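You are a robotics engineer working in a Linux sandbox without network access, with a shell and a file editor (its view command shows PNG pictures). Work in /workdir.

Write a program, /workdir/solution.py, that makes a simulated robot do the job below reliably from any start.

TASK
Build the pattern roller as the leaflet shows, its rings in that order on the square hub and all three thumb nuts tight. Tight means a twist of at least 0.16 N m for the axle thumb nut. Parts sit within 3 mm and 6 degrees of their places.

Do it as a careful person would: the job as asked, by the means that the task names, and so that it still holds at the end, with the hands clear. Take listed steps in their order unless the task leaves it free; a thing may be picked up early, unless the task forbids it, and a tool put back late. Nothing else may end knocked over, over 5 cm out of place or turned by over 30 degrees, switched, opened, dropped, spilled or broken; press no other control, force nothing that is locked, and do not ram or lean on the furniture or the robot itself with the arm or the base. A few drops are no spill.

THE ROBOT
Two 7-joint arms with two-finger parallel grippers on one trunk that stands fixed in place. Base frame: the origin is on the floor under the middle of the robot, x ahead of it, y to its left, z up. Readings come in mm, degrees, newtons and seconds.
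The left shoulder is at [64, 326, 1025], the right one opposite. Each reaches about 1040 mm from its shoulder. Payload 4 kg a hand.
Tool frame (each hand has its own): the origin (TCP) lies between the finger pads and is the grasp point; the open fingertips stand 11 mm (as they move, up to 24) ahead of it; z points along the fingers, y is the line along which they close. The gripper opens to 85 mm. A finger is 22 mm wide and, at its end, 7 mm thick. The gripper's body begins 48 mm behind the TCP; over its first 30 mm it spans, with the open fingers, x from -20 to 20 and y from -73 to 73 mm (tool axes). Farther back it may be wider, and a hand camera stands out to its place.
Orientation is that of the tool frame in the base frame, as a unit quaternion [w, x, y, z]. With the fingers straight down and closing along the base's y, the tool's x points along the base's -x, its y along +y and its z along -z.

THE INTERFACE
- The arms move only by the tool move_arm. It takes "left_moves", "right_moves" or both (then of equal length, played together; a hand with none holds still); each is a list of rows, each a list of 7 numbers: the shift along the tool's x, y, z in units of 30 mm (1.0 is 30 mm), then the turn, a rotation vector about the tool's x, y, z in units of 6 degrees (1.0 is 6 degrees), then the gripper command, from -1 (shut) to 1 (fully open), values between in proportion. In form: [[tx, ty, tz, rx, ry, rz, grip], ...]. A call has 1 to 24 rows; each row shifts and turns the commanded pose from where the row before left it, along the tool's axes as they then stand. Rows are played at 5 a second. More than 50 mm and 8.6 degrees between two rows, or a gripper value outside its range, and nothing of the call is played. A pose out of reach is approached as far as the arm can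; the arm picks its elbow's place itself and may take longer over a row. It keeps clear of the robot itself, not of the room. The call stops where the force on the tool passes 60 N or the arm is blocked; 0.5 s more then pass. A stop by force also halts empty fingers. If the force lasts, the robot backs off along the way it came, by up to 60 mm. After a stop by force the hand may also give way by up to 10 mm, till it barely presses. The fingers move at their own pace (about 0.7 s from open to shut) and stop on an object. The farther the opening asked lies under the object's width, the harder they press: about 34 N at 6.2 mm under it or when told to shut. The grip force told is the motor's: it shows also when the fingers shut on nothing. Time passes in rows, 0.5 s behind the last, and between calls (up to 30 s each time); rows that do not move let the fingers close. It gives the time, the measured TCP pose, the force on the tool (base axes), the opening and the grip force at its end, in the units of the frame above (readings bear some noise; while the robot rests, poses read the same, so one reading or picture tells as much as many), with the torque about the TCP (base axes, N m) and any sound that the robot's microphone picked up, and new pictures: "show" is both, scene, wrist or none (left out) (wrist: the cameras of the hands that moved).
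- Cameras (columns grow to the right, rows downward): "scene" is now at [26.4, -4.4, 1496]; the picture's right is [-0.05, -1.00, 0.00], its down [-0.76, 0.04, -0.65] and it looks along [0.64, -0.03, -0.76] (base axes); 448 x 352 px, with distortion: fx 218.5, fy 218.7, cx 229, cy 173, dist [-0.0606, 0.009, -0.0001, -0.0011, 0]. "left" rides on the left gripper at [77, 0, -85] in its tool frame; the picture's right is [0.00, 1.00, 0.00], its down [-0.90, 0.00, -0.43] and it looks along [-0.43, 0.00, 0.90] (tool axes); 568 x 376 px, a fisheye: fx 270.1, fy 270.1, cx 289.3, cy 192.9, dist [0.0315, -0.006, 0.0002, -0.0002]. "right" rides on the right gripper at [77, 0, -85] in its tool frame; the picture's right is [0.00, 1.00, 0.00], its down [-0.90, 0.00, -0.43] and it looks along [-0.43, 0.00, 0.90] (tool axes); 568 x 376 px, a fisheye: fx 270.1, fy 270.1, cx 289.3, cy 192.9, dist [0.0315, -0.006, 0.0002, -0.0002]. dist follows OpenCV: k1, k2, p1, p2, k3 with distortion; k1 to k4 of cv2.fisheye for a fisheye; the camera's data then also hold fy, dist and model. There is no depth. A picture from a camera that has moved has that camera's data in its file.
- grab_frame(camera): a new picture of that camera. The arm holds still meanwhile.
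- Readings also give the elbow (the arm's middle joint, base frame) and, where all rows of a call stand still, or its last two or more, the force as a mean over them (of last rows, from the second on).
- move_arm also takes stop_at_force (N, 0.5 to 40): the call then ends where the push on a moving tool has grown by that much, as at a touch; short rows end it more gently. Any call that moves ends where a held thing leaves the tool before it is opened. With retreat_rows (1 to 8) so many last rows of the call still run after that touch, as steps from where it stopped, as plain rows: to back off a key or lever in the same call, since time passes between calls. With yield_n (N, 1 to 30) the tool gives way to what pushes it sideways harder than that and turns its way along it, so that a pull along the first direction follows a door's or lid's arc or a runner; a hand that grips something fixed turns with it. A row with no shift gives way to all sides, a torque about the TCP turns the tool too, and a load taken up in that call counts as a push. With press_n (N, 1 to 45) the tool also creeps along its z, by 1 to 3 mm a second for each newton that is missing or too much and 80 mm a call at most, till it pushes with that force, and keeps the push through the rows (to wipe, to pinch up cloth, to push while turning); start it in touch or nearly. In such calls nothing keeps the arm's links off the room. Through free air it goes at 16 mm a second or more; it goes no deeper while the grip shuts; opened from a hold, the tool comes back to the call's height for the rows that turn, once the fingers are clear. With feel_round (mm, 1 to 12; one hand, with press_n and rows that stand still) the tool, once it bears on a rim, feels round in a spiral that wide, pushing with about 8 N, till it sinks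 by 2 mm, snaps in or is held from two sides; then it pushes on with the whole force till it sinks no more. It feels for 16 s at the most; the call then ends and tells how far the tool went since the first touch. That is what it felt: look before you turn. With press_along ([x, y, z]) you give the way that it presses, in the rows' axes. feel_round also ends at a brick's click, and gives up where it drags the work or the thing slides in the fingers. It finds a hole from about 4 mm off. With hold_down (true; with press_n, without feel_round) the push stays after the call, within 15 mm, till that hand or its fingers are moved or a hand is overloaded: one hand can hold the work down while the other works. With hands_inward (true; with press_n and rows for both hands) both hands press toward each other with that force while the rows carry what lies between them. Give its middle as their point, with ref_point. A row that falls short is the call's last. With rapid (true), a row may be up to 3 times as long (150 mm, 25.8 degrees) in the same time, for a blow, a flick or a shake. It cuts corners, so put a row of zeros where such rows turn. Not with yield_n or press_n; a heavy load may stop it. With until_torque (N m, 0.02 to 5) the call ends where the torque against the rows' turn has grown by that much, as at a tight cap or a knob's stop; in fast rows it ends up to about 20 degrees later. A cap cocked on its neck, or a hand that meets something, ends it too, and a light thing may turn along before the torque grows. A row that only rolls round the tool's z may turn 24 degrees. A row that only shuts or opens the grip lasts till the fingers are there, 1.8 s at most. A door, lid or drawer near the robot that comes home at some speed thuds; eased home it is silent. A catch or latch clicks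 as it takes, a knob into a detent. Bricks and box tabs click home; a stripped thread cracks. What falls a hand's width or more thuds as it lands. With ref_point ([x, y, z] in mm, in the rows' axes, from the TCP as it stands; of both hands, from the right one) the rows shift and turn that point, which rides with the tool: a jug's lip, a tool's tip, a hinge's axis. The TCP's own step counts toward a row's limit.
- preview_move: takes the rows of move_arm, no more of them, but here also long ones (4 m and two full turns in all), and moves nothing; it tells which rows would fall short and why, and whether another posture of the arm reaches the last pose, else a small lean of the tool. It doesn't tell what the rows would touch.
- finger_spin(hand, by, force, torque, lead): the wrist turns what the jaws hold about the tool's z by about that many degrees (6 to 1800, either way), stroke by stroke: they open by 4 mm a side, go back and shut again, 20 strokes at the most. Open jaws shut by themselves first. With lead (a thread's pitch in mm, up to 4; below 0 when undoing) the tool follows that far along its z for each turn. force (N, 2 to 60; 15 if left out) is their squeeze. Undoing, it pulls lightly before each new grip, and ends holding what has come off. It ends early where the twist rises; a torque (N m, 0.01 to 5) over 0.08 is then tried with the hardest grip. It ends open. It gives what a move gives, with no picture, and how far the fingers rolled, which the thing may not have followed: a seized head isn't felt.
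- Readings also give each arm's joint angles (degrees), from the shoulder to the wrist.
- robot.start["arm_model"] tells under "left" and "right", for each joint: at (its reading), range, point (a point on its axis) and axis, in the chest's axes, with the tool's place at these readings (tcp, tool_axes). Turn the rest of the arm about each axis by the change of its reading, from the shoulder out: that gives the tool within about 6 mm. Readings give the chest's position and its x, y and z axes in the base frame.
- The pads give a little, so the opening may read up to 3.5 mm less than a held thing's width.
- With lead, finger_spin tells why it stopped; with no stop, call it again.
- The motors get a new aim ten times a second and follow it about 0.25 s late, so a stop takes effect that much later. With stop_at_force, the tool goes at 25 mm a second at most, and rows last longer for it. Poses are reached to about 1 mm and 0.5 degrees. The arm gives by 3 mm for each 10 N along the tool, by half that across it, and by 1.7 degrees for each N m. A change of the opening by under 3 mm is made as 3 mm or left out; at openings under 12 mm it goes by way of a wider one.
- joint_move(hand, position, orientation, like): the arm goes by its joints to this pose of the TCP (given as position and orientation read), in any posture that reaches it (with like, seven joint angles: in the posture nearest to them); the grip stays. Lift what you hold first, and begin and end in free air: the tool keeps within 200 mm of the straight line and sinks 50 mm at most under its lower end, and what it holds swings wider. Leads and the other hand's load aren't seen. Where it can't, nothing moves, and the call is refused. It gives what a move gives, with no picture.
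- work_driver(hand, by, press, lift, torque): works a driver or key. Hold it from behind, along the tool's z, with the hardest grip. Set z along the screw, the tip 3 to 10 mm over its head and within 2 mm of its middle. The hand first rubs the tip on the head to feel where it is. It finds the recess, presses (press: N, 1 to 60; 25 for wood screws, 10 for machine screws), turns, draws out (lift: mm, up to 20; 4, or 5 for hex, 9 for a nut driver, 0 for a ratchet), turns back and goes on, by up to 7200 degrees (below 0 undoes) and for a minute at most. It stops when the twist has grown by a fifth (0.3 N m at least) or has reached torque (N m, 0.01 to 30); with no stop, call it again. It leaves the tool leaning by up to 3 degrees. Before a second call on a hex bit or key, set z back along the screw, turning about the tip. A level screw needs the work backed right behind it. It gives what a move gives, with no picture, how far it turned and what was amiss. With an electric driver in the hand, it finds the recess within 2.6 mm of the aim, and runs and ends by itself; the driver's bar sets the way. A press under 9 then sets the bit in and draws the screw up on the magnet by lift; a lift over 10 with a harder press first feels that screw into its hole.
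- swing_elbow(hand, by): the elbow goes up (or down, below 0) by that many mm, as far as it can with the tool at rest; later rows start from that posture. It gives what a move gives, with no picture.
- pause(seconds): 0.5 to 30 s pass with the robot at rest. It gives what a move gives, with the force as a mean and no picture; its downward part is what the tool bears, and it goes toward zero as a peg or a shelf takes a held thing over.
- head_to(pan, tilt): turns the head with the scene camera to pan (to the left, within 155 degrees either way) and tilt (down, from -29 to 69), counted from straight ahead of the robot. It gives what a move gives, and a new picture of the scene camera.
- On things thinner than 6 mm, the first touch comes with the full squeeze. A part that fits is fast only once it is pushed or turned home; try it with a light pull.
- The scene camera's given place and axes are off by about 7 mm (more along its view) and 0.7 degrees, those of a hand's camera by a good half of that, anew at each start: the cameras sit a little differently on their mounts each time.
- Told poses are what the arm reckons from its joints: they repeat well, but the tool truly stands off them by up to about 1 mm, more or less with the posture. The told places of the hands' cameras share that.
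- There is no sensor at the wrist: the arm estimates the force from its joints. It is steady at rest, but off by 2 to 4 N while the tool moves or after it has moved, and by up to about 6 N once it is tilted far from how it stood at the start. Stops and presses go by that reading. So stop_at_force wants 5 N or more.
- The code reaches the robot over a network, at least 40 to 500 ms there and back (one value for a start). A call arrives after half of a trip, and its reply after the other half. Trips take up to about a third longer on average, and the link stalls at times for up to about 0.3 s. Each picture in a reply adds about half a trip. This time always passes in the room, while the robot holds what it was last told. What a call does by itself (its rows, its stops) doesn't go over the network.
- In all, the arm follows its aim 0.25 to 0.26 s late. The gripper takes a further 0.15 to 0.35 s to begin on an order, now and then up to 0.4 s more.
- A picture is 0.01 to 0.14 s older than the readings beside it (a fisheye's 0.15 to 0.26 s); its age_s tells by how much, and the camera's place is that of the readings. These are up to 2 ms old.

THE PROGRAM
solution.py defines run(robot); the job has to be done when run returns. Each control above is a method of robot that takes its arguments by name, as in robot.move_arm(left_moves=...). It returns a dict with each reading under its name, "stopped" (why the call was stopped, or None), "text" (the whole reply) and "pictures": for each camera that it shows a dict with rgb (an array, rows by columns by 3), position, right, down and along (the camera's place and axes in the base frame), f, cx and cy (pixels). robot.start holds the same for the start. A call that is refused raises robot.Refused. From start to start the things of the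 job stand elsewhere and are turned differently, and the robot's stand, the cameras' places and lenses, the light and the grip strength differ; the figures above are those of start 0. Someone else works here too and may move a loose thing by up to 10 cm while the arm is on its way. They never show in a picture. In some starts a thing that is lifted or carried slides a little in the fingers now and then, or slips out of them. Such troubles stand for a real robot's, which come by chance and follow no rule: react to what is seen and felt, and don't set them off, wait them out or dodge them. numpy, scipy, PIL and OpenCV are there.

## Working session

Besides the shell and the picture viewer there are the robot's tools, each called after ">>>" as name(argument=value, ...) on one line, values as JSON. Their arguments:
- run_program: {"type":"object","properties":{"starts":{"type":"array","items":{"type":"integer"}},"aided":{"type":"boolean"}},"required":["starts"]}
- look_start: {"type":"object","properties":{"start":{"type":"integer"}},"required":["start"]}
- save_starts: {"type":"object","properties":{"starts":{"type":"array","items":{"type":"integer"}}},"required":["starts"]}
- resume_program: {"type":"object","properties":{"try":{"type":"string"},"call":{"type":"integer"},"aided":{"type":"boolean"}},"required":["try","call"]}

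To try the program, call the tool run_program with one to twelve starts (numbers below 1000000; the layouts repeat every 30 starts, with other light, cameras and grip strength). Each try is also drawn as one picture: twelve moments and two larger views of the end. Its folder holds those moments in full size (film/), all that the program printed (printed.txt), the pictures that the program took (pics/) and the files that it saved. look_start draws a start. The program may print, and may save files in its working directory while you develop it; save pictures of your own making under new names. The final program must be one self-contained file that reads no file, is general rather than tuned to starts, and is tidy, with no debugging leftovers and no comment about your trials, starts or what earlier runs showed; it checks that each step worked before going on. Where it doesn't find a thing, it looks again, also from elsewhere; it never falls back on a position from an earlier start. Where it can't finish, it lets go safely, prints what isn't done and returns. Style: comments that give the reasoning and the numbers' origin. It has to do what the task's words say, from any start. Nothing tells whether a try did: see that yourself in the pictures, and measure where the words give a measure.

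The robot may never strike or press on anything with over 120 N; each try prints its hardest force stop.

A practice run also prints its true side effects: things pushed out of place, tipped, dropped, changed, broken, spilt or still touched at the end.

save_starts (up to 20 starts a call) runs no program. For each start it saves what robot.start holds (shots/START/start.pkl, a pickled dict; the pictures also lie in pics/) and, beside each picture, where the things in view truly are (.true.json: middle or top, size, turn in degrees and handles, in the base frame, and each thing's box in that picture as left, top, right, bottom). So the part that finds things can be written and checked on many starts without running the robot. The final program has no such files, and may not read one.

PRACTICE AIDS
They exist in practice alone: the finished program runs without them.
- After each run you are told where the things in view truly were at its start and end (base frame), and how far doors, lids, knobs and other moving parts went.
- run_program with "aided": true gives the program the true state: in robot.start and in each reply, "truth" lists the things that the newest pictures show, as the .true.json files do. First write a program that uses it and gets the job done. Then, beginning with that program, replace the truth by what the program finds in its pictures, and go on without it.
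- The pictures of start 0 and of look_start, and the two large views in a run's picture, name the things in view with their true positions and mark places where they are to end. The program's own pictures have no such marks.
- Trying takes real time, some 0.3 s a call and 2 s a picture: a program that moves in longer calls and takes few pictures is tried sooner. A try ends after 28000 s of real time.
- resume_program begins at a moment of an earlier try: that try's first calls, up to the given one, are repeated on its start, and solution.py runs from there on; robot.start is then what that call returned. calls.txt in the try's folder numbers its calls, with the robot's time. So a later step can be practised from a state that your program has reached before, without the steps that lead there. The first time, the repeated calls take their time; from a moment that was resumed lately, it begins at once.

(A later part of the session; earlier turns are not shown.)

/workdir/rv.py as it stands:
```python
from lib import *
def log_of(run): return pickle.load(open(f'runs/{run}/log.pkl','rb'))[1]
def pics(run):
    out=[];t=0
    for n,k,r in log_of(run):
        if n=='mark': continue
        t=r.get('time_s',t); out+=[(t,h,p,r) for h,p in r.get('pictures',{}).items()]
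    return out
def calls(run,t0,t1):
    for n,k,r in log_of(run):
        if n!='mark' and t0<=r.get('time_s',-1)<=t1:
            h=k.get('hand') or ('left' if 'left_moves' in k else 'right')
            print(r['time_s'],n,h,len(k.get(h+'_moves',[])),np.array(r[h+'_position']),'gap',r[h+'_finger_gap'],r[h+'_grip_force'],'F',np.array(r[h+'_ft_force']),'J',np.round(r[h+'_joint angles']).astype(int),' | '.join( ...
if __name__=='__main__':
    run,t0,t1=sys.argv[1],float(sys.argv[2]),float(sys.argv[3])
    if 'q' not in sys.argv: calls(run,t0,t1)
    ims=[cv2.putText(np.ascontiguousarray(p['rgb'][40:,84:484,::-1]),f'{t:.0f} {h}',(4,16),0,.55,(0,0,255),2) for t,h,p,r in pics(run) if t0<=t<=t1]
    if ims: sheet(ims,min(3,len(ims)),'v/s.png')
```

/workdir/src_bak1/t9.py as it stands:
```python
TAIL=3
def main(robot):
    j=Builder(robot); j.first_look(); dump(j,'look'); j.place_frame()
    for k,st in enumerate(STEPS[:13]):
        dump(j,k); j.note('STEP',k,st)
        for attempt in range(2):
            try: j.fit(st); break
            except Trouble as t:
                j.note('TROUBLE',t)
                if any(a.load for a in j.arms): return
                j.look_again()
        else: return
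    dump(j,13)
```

View /workdir/v/s.png

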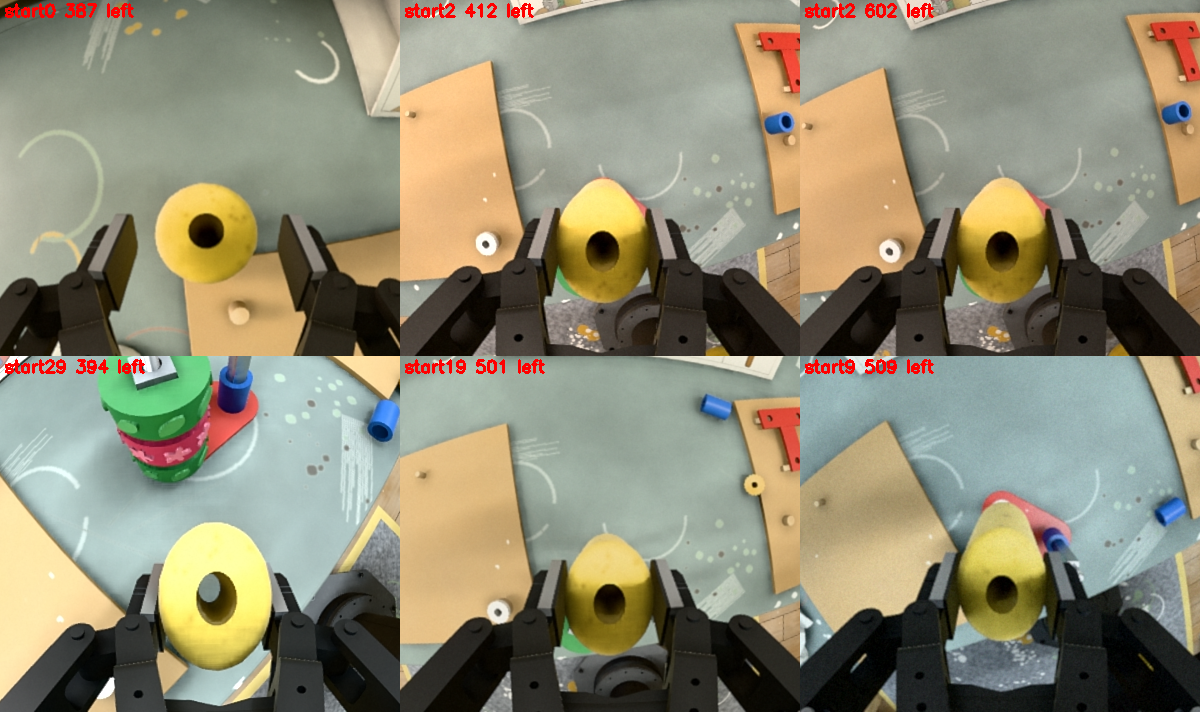

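```bash
cd /workdir && python3 - <<'EOF' | cut -c1-170
from rv import *
def c(run,t0,t1):
    print(run)
    for n,k,r in log_of(run):
        if n=='move_arm' and t0<=r['time_s']<=t1:
            print(r['time_s'],len(k['left_moves']),'ask',round((k['left_moves'][-1][6]+1)*42.5,1),np.array(r['left_position']),'gap',r['left_finger_gap'],r['left_grip_force'],'F',np.array(r['left_ft_force']),(r['stopped'] or '')[:60])
c('021_start0',388,400); c('021_start0',472,480);c('021_start9',417,428);c('021_start5',805,816)
EOF
for s in 14 26 2; do echo == $s; awk '/STEP 8/{p=1} /STEP 9/{exit} p{print substr($0,1,110)}' runs/021_start$s/notes.txt | tail -14; done; grep -h -A3 "look foam" runs/01[4-6]*/notes.txt | grep -E "grip|hand"
```

```text
021_start0
389.8 4 ask 66.0 [823.  370.2 826. ] gap 65.2 0.0 F [-1.1 -0.3  0.2] 
392.0 1 ask 40.0 [822.8 370.  826.1] gap 49.6 16.3 F [-1.7  1.2  0. ] stopped in row 1 (left hand): the held thing left the tool; 
394.8 2 ask 40.0 [823.3 369.8 845.3] gap 39.1 15.0 F [-2.3  1.8  1.3] stopped in row 2 (left hand): the held thing left the tool; 
395.6 1 ask 40.0 [823.3 369.9 844.3] gap 41.2 3.4 F [-1.6  1.5 -0.6] stopped in row 1 (left hand): the held thing left the tool; 
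397.4 3 ask 40.0 [823.5 370.  852.9] gap 40.0 0.0 F [-3.2  1.4  2.3] stopped in row 3 (left hand): the held thing left the tool; 
399.0 1 ask 40.0 [823.1 370.  853.4] gap 39.7 0.1 F [-2.8  1.1 -1.1] 
021_start0
474.0 1 ask 40.0 [824.7 370.  804.6] gap 41.5 3.2 F [-1.7 -0.2  0.7] stopped in row 1 (left hand): the held thing left the tool; 
475.8 2 ask 40.0 [825.  370.4 823.7] gap 42.9 9.5 F [-2.8 -0.1 -2. ] stopped in row 2 (left hand): the held thing left the tool; 
476.6 1 ask 40.0 [825.  370.4 823.9] gap 40.9 2.9 F [-3.  -0.3 -2. ] 
478.1 3 ask 40.0 [824.8 370.5 829.9] gap 40.9 2.5 F [-1.5 -1.  -3.4] 
479.5 6 ask 40.0 [825.3 370.5 823.3] gap 40.9 2.7 F [-2.4  0.9 -0.3] stopped in row 2 (left hand): the force on the tool changed 
021_start9
418.7 4 ask 66.0 [747.3 352.4 829.3] gap 65.5 0.0 F [ 0.1 -1.   2.7] 
420.8 1 ask 40.0 [746.9 351.5 831.6] gap 45.6 20.1 F [-1.8 -0.9  5.9] 
423.1 2 ask 40.0 [747.8 352.1 846.4] gap 50.7 2.5 F [0.4 0.9 0. ] stopped in row 2 (left hand): the held thing left the tool; 
424.5 1 ask 40.0 [748.4 352.3 847.5] gap 45.6 20.1 F [0.8 0.4 2.4] 
426.2 3 ask 40.0 [746.9 351.9 856.9] gap 45.9 21.9 F [ 1.8 -0.3  2.6] 
427.4 6 ask 40.0 [747.1 351.8 854.4] gap 46.5 23.5 F [ 1.9 -0.1  1.1] stopped in row 2 (left hand): the force on the tool changed 
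021_start5
806.8 6 ask 66.0 [757.8 354.  865.7] gap 65.5 0.1 F [ 0.6 -0.3 -0.9] 
809.1 4 ask 66.0 [757.9 353.9 830.5] gap 65.5 0.0 F [ 1.4 -0.9 -0.5] 
811.1 1 ask 40.0 [758.  353.  832.7] gap 45.1 21.2 F [-1.9 -1.6  3. ] 
812.1 2 ask 40.0 [758.7 354.1 850.9] gap 41.7 8.7 F [ 0.7 -0.3 -1.1] 
813.5 20 ask 40.0 [747.5 307.  858.8] gap 40.9 0.4 F [ 0.2 -0.2  1.2] stopped in row 4 (left hand): the held thing left the tool; 
814.4 1 ask 40.0 [747.5 306.6 859.2] gap 40.3 0.6 F [0.  0.  0.4] 
815.6 1 ask 51.3 [747.2 307.2 858.6] gap 51.5 0.0 F [ 0.4  0.3 -0.7] 
== 14
480   look foam s0.83 moved 2.5 0.3
485   grip short 0.7 gap 41.9 3.4N F[1.1 0.7 4.1] 
492   hand s0.41 [-1.3 -0.2 -3.6] [-0.1 -0.5 -0. ]
492   frame s1.00 [-0.5 -0.8  0. ] 61.9
502   lower h20.7/13 off[0. 0.] F[1.6 1.5 2.3] stopped in row 2
502   hand s0.42 [0.2 0.2 0.3] [ 0.1 -0.6  0. ]
507   lower h23.1/13 off[0.9 0. ] F[0.  1.5 2.1] stopped in row 7
511   lower h22.2/13 off[0.5 0.8] F[-2.2  1.1  4. ] stopped in row 8
515   lower h21.9/13 off[-0.4  0.8] F[0.2 1.3 2.5] stopped in row 5
518   lower h20.4/13 off[-0.9  0. ] F[-0.1  0.7  2.8] stopped in row 6
521   lower h19.4/13 off[-0.5 -0.8] F[-0.9  1.1  3.8] stopped in row 7
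525   lower h13.4/13 off[ 0.5 -0.8] F[-0.7  1.3  6.5] 
529   frame s0.81 [0.3 0.6 0.1] 61.1
529   confirm 0.89 dz -0.5 yaw 0.0
== 26
585   hand s0.44 [ 0.1 -0.1 -3.7] [ 0.  -0.6 -0. ]
585   frame s0.00 [0. 0. 0.] 60.0
585 TROUBLE the frame is no longer where it was
593   down [-0.   0.  -2.5] F[ 0.1 -0.3 -1.8] 
635 stock 0.64 pla76 nut79 nut77 nut76 foa73 sle69 han67 bus65
635  plan foam left cost 1.9 at [804. 402. 788.] tilt 11 pick az14/l13 put az-13/l24
671   look foam s0.89 moved 2.9 1.1
673   look foam s0.53 moved 1.5 0.8
676   grip short 0.4 gap 41.6 5.1N F[0.9 1.1 4.1] 
684   hand s0.41 [-0.1  0.1 -2.9] [ 0.  -1.7  0. ]
684   frame s0.92 [-0.5  1.   0. ] 60.0
694   lower h13.7/13 off[0. 0.] F[1.3 1.3 5.5] 
698   frame s0.81 [ 0.6 -0.4  0.4] 60.3
698   confirm 0.90 dz -1.5 yaw 0.0
== 2
710   hand s0.40 [ 0.6 -0.2 -4.1] [-0.   0.8 -0. ]
710   frame s0.00 [0. 0. 0.] 60.2
710 TROUBLE the frame is no longer where it was
718   down [-1.2  0.1 -3.2] F[ 0.7  1.1 -0.3] 
774 stock 0.67 sle88 pla83 nut86 nut84 han72 nut71 foa76 bus68
774  plan foam left cost 1.3 at [857. 387. 790.] tilt 0 pick az11/l24 put az-13/l24
794   look foam s0.93 moved 1.5 0.3
796   look foam s0.83 moved 1.4 0.3
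800   grip short 0.5 gap 41.6 4.7N F[-0.3 -0.3  2.2] 
807   hand s0.41 [ 1.2 -0.1 -6.6] [-0.  -3.4 -0. ]
807   frame s0.87 [-1.5  0.1  0. ] 60.9
817   lower h14.1/13 off[0. 0.] F[-0.7  1.1  3.8] 
823   frame s0.79 [ 0.5  0.  -0.3] 60.9
823   confirm 0.90 dz -0.8 yaw 0.0
395   grip short 1.2 gap 49.5 F[-0.5  0.1  2. ] 
452   grip short 0.7 gap 47.7 F[-0.1 -0.2  3.1] 
397   grip short 0.4 gap 44.1 16.6N F[-2.  -1.9  2.6] 
395   grip short 0.5 gap 44.7 2.2N F[-1.5 -1.6  3.4] 
402   hand s0.43 [-0.5  0.6 -2.9] [ 0.1 -0.1  0.1]
```

```bash
cd /workdir && wc -l src/*.py && cat mk.sh && cat src/dev_tail.py src/t9.py && cat res.py
```

```text
     9 src/00_head.py
   214 src/10_geom.py
    75 src/15_parts.py
    33 src/17_hand.py
   189 src/20_cam.py
   113 src/22_calib.py
    48 src/24_boards.py
   199 src/26_find.py
   168 src/30_arm.py
    64 src/32_bench.py
   152 src/34_grips.py
    40 src/36_steps.py
   253 src/40_job.py
   192 src/42_build.py
    88 src/base0.py
    35 src/dev_tail.py
    14 src/t1.py
     6 src/t10.py
    39 src/t2.py
    39 src/t3.py
    27 src/t4.py
    60 src/t5.py
    22 src/t6.py
    12 src/t7.py
    13 src/t8.py
     8 src/t9.py
    37 src/tb.py
    26 src/tn.py
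    15 src/tr.py
  2190 total
#!/bin/sh
cat src/[0-9]*.py src/$1.py src/dev_tail.py > solution.py; python3 -m pyflakes solution.py 2>/dev/null; python3 -c "import ast;ast.parse(open('solution.py').read())"

import pickle,os,traceback
np.set_printoptions(precision=1,suppress=True,linewidth=200)
def desc(T): return f"az{heading(np.cross(EZ,T[:3,1])):.0f}/l{np.degrees(np.arctan2(T[2,0],-T[2,2])):.0f}"+(f"s{np.degrees(np.arcsin(T[2,1])):.0f}" if abs(T[2,1])>.1 else "")
class Log:
    def __init__(s,robot):
        s._r=robot; s.start=robot.start; s.Refused=robot.Refused; s.log=[]
    def __getattr__(s,n):
        f=getattr(s._r,n)
        def g(**k):
            r=f(**k); s.log.append((n,k,r)); return r
        return g
    def mark(s,t): s.log.append(('mark',t,None))
    def save(s): pickle.dump((s.start,s.log),open('log.pkl','wb'))
def dump(j,tag):
    b=j.bench; P=lambda L:[(p.kind.name,p.pose.copy()) for p in L]
    j.robot.mark(('state',tag,max(a.reply['time_s'] for a in j.arms),dict(boards=b.boards,leaflet=b.leaflet,frame=b.frame.pose.copy(),loose=P(b.loose),fitted=P(b.fitted),
        arms=[(a.mount,a.white,a.opening,a.in_hand,a.load and a.load.kind.name) for a in j.arms])))
def restore(j,run,tag):
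    S=[k[3] for n,k,r in pickle.load(open(f'/workdir/runs/{run}/log.pkl','rb'))[1] if n=='mark' and k[0]=='state' and k[1]==tag][-1]
    b=j.bench; b.boards,b.leaflet,b.frame=S['boards'],S['leaflet'],Part(KINDS['frame'],S['frame']); b.loose=[Part(KINDS[n],p) for n,p in S['loose']]
    b.fitted=[Part(KINDS[n],p) for n,p in S['fitted']]
    if b.fitted: b.add(b.fitted.pop())
    for a,(m,w,o,h,l) in zip(j.arms,S['arms']):
        a.mount,a.white,a.opening,a.in_hand,a.load=m,w,o,h,l and Part(KINDS[l],np.eye(4)); a.held_gap=a.gap
def brief(a,tag=''):
    r=a.reply
    print(f"{tag} t={r['time_s']} p={a.pose[:3,3]} F={a.force} M={np.round(a.torque*1000)} gap={a.gap}",r['stopped'] or '', ' | '.join(l for l in r['text'].split('\n') if not l.startswith(('time_s','left','right','chest','head','stopped'))))
def run(robot):
    import sys
    robot=Log(robot); out=sys.stdout; sys.stdout=open('notes.txt','w')
    try: main(robot)
    except Exception: print(traceback.format_exc()[-900:])
    finally:
        robot.save(); sys.stdout.close(); sys.stdout=out; print(''.join(open('notes.txt').readlines()[-TAIL:]))
TAIL=7
def main(robot):
    j=Builder(robot); j.first_look(); dump(j,'look'); j.attempt(j.place_frame)
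    for k,st in enumerate(STEPS):
        dump(j,k); j.note('STEP',k,st)
        j.attempt(lambda: j.fit(st),st)
    dump(j,16); j.steady_frame(); dump(j,'held')
    j.tighten(j.bench.fitted[-3])
# python3 res.py RUN TAG LAST -> writes src/tr.py to go on from that step, prints the call number
import sys,pickle
run,tag,last=sys.argv[1],eval(sys.argv[2]),int(sys.argv[3])
t=[k[2] for n,k,r in pickle.load(open(f'runs/{run}/log.pkl','rb'))[1] if n=='mark' and k[0]=='state' and k[1]==tag][-1]
print('call',[l.split()[0] for l in open(f'runs/{run}/calls.txt') if l.split()[0].isdigit() and abs(float(l.split()[1])-t)<.06][0],t)
open('src/tr.py','w').write(f'''TAIL={sys.argv[4] if len(sys.argv)>4 else 40}
def main(robot):
    j=Builder(robot); restore(j,{run!r},{tag!r})
    for k,st in list(enumerate(STEPS))[{tag}:{last}]:
        dump(j,k); j.note('STEP',k,st)
        try: j.fit(st)
        except Trouble as t:
            j.note('TROUBLE',t)
            if any(a.load for a in j.arms): return
            j.look_again(); j.fit(st)
    dump(j,{last})
''')
```

```bash
cd /workdir && cat src/00_head.py src/10_geom.py src/15_parts.py src/17_hand.py
```

```text
from functools import cached_property, lru_cache

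import numpy as np
import cv2
from scipy.spatial.transform import Rotation


class Trouble(Exception):
    """A step did not work out; the text tells how."""


# ---------------------------------------------------------------- poses (4 x 4, mm and degrees)

EX, EY, EZ = np.eye(3)


def turn(vector):
    """Rotation matrix of a rotation vector in degrees."""
    return cv2.Rodrigues(np.radians(np.asarray(vector, float)))[0]


def turn_vector(R):
    return np.degrees(Rotation.from_matrix(R).as_rotvec())


def pose(p=(0, 0, 0), R=np.eye(3)):
    T = np.eye(4)
    T[:3, :3], T[:3, 3] = R, p
    return T


def inv(T):
    return pose(-T[:3, 3] @ T[:3, :3], T[:3, :3].T)


def apply(T, points):
    return np.asarray(points, float) @ T[:3, :3].T + T[:3, 3]


def shift(x=0.0, y=0.0, z=0.0):
    return pose((x, y, z))


def spin(degrees, axis=EZ):
    return pose(R=turn(degrees * axis))


def norm(v):
    return float(np.linalg.norm(v))


def unit(v):
    return np.asarray(v, float) / (norm(v) + 1e-12)


def wrap(angle, period=360.0):
    return (angle + period / 2) % period - period / 2


def heading(v):
    return float(np.degrees(np.arctan2(v[1], v[0])))


def angle_between(a, b):
    return float(np.degrees(np.arccos(np.clip(unit(a) @ unit(b), -1, 1))))


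def tip_onto(a, b):
    """The smallest rotation that takes direction a to direction b."""
    axis = np.cross(a, b)
    if norm(axis) < 1e-9:
        axis = np.cross(a, EX if abs(a[0]) < 0.9 else EY)
    return turn(unit(axis) * angle_between(a, b))


def about(point, R):
    """The motion that turns things by R about a point."""
    return pose(point - R @ point, R)


# ---------------------------------------------------------------- shapes

def circle(radius, x=0.0, y=0.0, sides=40):
    a = np.arange(sides) * 2 * np.pi / sides
    return np.c_[x + radius * np.cos(a), y + radius * np.sin(a)]


def rectangle(x0, x1, y0, y1):
    return np.array([[x0, y0], [x1, y0], [x1, y1], [x0, y1]], float)


def square(side, x=0.0, y=0.0):
    return rectangle(x - side / 2, x + side / 2, y - side / 2, y + side / 2)


class Solid:
    """A convex body between a lower and an upper outline (anticlockwise), or a hole of that form."""

    def __init__(self, outline, z0, z1, upper=None, place=np.eye(4), hole=False):
        upper = outline if upper is None else upper
        self.form, self.place, n = (outline, z0, z1, upper), place, len(outline)
        self.lo = apply(place, np.c_[outline, np.full(n, z0)])
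        self.hi = apply(place, np.c_[upper, np.full(n, z1)])
        self.hole = hole
        sides = np.cross(np.roll(self.lo, -1, 0) - self.lo, self.hi - self.lo)
        sides /= np.linalg.norm(sides, axis=1, keepdims=True)
        self.normals = np.vstack([sides, -place[:3, 2], place[:3, 2]])
        self.offsets = np.sum(self.normals * np.vstack([self.lo, self.lo[0], self.hi[0]]), 1)
        self.corners = np.vstack([self.lo, self.hi])
        self.middle = self.corners.mean(0)

    def moved(self, motion):
        return Solid(*self.form, motion @ self.place)

    @cached_property
    def skin(self):
        """Points all over the surface, in cells of 5 mm: too close for a finger to fit between them."""
        def filled(a, b):
            return np.linspace(a, b, int(np.linalg.norm(b - a, axis=-1).max() / 4) + 2)
        rims = np.array([self.lo, self.hi])
        lo, hi = filled(rims, np.roll(rims, -1, 1)).swapaxes(0, 1).reshape(2, -1, 3)
        points = np.vstack([self.lo, self.hi] + [filled(a, b).reshape(-1, 3) for a, b in
                                                 ((lo, hi), (lo, lo.mean(0)), (hi, hi.mean(0)))])
        return points[np.unique(np.floor(points / 5), axis=0, return_index=True)[1]]

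    def edges(self):
        """Each edge as start, end and the normals of the two faces that meet in it."""
        n = len(self.lo)
        for i in range(n):
            j = (i + 1) % n
            side = self.normals[i]
            if self.hole:
                yield self.lo[i], self.lo[j], self.normals[n], self.normals[n]
                yield self.hi[i], self.hi[j], self.normals[n + 1], self.normals[n + 1]
            else:
                yield self.lo[i], self.lo[j], self.normals[n], side
                yield self.hi[i], self.hi[j], self.normals[n + 1], side
                yield self.lo[j], self.hi[j], side, self.normals[j]

    def distance(self, points):
        """Signed distance to the surface; near corners it errs on the small, safe side."""
        return (points @ self.normals.T - self.offsets).max(-1)

    def hides(self, eye, points, margin):
        """Which points this body, grown by the margin, covers as seen from the eye."""
        room = self.offsets + margin - self.normals @ eye
        rate = (points - eye) @ self.normals.T
        t = room / np.where(np.abs(rate) < 1e-9, 1e-9, rate)
        enter = np.where(rate <= -1e-9, t, 0.0).max(1)
        leave = np.where(rate > -1e-9, t, 1.0).min(1)
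        return enter < np.minimum(leave, 1.0)

    def passes(self, eye, points, margin):
        """Which points the eye sees clean through this hole, narrowed by the margin."""
        through = np.full(len(points), margin > 0)
        for normal, offset in zip(self.normals[-2:], self.offsets[-2:]):
            t = (offset - normal @ eye) / ((points - eye) @ normal + 1e-9)
            through &= ((eye + t[:, None] * (points - eye)) @ self.normals[:-2].T < self.offsets[:-2] - margin).all(1)
        return through


class Shape:
    """Solids and holes, with points along all edges that a picture could show."""

    def __init__(self, *solids, spacing=1.2):
        self.solids, self.holes = [s for s in solids if not s.hole], [s for s in solids if s.hole]
        rows = []
        for number, solid in enumerate(solids):
            for a, b, n1, n2 in solid.edges():
                count = max(1, int(norm(b - a) / spacing))
                for t in (np.arange(count) + 0.5) / count:
                    rows.append(np.r_[a + t * (b - a), unit(b - a), n1, n2, solid.hole, number])
        rows = np.array(rows).reshape(-1, 14)
        # Edges that touch or lie inside another solid are not on the surface's outline.
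        for number, solid in enumerate(solids):
            if not solid.hole:
                buried = solid.distance(rows[:, :3] + 0.3 * (rows[:, 6:9] + rows[:, 9:12])) < -0.05
                rows = rows[~buried | (rows[:, 13] == number) | (rows[:, 12] > 0)]
        self.points, self.tangents, self.n1, self.n2 = np.split(rows[:, :12], 4, axis=1)
        self.on_hole, self.owner = rows[:, 12] > 0, rows[:, 13].astype(int)
        self.crease = self.on_hole | (np.sum(self.n1 * self.n2, 1) < 0.7)
        self.corners = np.vstack([solid.corners for solid in self.solids])
        self.known = {}
        self.middle = (self.corners.min(0) + self.corners.max(0)) / 2
        self.radius = np.linalg.norm(self.corners - self.middle, axis=1).max()

    @cached_property
    def skin(self):
        return np.vstack([solid.skin for solid in self.solids])

    @cached_property
    def core(self):
        """Points well within the material, where a picture has the part's own colour."""
        points = np.vstack([s.middle + 0.8 * (s.skin - s.middle) for s in self.solids])
        for hole in self.holes:
            points = points[hole.distance(points) > 1]
        return points[::max(1, len(points) // 80)]

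    def distance(self, points):
        return np.min([s.distance(points) for s in self.solids], 0)

    def hides(self, eye, points, margin):
        hidden = np.zeros(len(points), bool)
        for solid in self.solids:
            hidden |= solid.hides(eye, points, margin)
        for hole in self.holes:
            hidden &= ~hole.passes(eye, points, margin)
        return hidden

    def seen(self, eye):
        """Numbers of the edge points that show from the eye: outlines and creases, unless covered."""
        view = eye - self.points
        front1, front2 = np.sum(view * self.n1, 1) > 0, np.sum(view * self.n2, 1) > 0
        index = np.flatnonzero((front1 != front2) | (front1 & self.crease))
        return index[~self.hides(eye, self.points[index], -0.25)]

    def seen_from(self, eye):
        """Some 50 of the points that show, for a rough search; eyes within about 10 degrees share one answer."""
        key = tuple(np.round(unit(eye - self.middle) * 5))
            index = self.seen(self.middle + 300 * unit(key))
            self.known[key] = index[::max(1, len(index) // 50)]


# ---------------------------------------------------------------- the kit

TABLE, BOARD = 740.0, 748.0
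BOARD_SIZE = np.array([280.0, 260.0])
TIE, RING_AXLE, FOAM_AXLE = (0.0, 0.0), (65.0, 29.0), (65.0, -29.0)
POSTS = (TIE, RING_AXLE, FOAM_AXLE)


def rod(radius, z0, z1, x=0.0, y=0.0, upper=None, **options):
    sides = 40 if radius > 10 else 20
    top = None if upper is None else circle(upper, x, y, sides)
    return Solid(circle(radius, x, y, sides), z0, z1, top, **options)


def base_outline():
    round_all = np.vstack([circle(23.9, *post) for post in POSTS]).astype(np.float32)
    return cv2.convexHull(round_all, clockwise=False)[:, 0].astype(float)


ALONG_HANDLE = pose((0, 0, 15), turn(90 * EY))
SHAPES = {
    "board": Shape(Solid(square(1) * BOARD_SIZE, 0, BOARD - TABLE), spacing=6),
    "frame": Shape(Solid(base_outline(), 0, 5), Solid(square(11.6), 5, 102), rod(4.9, 5, 104, *RING_AXLE),
                   rod(4.9, 5, 104, *FOAM_AXLE), *[rod(3.95, 102, 126.5, *post) for post in POSTS]),
    "sleeve": Shape(rod(13, 0, 35), rod(8.6, 0, 35, hole=True)),
    "bush": Shape(rod(14, 0, 8), rod(8.9, 8, 21), rod(5.2, 0, 21, hole=True)),
    "hub": Shape(rod(19, 0, 4), Solid(square(20), 4, 100), rod(5.3, 0, 100, hole=True)),
    "leaf": Shape(rod(28.5, 0, 24), Solid(square(20.6), 0, 24, hole=True)),
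    "flower": Shape(rod(28.5, 0, 28), Solid(square(20.6), 0, 28, hole=True)),
    "spacer": Shape(rod(22, 0, 8), Solid(square(20.6), 0, 8, hole=True)),
    "foam": Shape(rod(24, 0, 3.5, upper=27.5), rod(27.5, 3.5, 80.5), rod(27.5, 80.5, 84, upper=24),
                  rod(9.1, 0, 84, hole=True)),
    "handle": Shape(Solid(square(26), 0, 30), Solid(square(12.6), 0, 30, hole=True),
                    rod(4, 13, 33, place=ALONG_HANDLE), rod(11, 33, 45, upper=14.5, place=ALONG_HANDLE),
                    rod(14.5, 45, 108, place=ALONG_HANDLE), rod(14.5, 108, 118, upper=10.5, place=ALONG_HANDLE)),
    "plate": Shape(Solid(rectangle(51, 79, -44, 44), 0, 6), Solid(rectangle(-14, 51, -14, 14), 0, 6),
                   *[rod(4.7, 0, 6, *post, hole=True) for post in POSTS]),
    "nut": Shape(rod(13.7, 0, 14), rod(4.1, 0, 14, hole=True)),
}
# What is fixed on the left and the right board: two pegs and a cup; two pegs and two rails.
FIXTURES = (Shape(rod(7.5, 8, 21, 96, 88.5), rod(4.5, 8, 21, 100, 5), rod(12.5, 8, 23, -95, -85)),
            Shape(rod(7.2, 8, 21, -40, 95), rod(7.2, 8, 21, -40, 30), Solid(rectangle(25, 37, 34, 86), 8, 16),
                  Solid(rectangle(96, 108, 7, 113), 8, 16)))


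class Kind:
    """What is known of one kind of part. Its own z is the axis of its bore, with z = 0 at its foot.

    tints: the ranges of its colour against the table's, see tints().
    tilts: how far its axis may be from upright where it lies; about 90 is on its side.
    fold: how many turns about the axis look alike (0 for round). flips: it is the same upside down.
    """

    def __init__(self, name, count, tints, tilts, fold=0, flips=True, shape=None):
        self.name, self.count, self.tilts, self.fold, self.flips = name, count, tilts, fold, flips
        self.low, self.high = np.array(tints, float).T
        self.shape = shape or SHAPES[name]
        self.height = self.shape.corners[:, 2].max()


ANY, GREY = (-3, 3), ((-0.1, 0.2), (-0.14, 0.14))
KINDS = {kind.name: kind for kind in (
    Kind("frame", 1, ((0.35, 3), (-0.45, 0.08), ANY), (0,), 1, False),
    Kind("foam", 1, ((-0.02, 0.24), (-1.2, -0.16), (-0.3, 3)), (0, 14, 90)),
    Kind("leaf", 2, ((-3, -0.22), (-3, -0.15), ANY), (0, 15, 90), 4),
    Kind("flower", 1, ((0.4, 3), (0.04, 3), ANY), (0, 15, 90), 4),
    Kind("sleeve", 2, ((-3, 0.0), (0.12, 3), ANY), (0, 22, 90)),
    Kind("plate", 1, ((0.35, 3), (-0.45, 0.08), ANY), (0,), 1),
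    Kind("handle", 1, ((0.28, 0.8), (-1.5, -0.33), ANY), (0, 90), 1),
    Kind("nut", 3, ((0.05, 0.55), (-3, -0.4), ANY), (0, 25, 47, 90)),
    Kind("spacer", 2, (*GREY, (-3, -0.15)), (0, 18), 4),
    Kind("bush", 2, (*GREY, (0.08, 3)), (0, 27, 111, 180), 0, False),
    Kind("hub", 1, (*GREY, ANY), (0, 95), 4, False))}


# ---------------------------------------------------------------- the hand

CAMERA = pose((77, 0, -85), np.array([[0, 1, 0], [-0.90259, 0, -0.43051], [-0.43051, 0, 0.90259]]).T)
WRIST = 309.5


def tip_ahead(gap):
    """How far the fingertips stand ahead of the TCP: they swing on links of 57.5 mm (11 mm open, 24 shut)."""
    return np.sqrt(57.5 ** 2 - (gap / 2 - 5.7) ** 2) - 33.0


def leaning(azimuth, lean):
    """Tool axes with the fingers leaning out from straight down toward the azimuth, camera on top."""
    return turn(azimuth * EZ) @ turn(-lean * EY) @ np.diag([1.0, -1.0, -1.0])


@lru_cache(None)
def hand_solids(gap):
    """The hand in the tool frame: two pads first, then the fingers' links, then all behind the palm."""
    half, tip = gap / 2, tip_ahead(gap)
    links = [(11, tip - 37.5, (half, half + 7.5), tip, (half, half + 7.5)),
             (11, tip - 37.5, (half + 3, half + 18), tip - 8, (half + 3, half + 12)),
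             (13.5, tip - 58, (half + 1, half + 32), tip - 34, (half + 1, half + 23)),
             (19.5, -80, (6, 20), tip - 40, (half + 1, half + 13)),
             (14, -92, (25, 71 - 0.15 * half), tip - 52, (half + 15, half + 33))]
    solids = [Solid(rectangle(-x, x, *back), z0, z1, rectangle(-x, x, *front), spin(side))
              for x, z0, back, z1, front in links for side in (0, 180)]
    palm = Solid(rectangle(-22, 22, -38, 38), -90, -50, rectangle(-16, 16, -24, 24))
    return solids + [palm, Solid(circle(39, sides=12), -140, -88), Solid(circle(46, sides=12), -340, -140),
                     Solid(rectangle(-58, -30, -21, 21), -123, -83), Solid(square(30), -29, 0, place=CAMERA),
                     Solid(rectangle(30, 72, -46, 46), -165, -140)]
```

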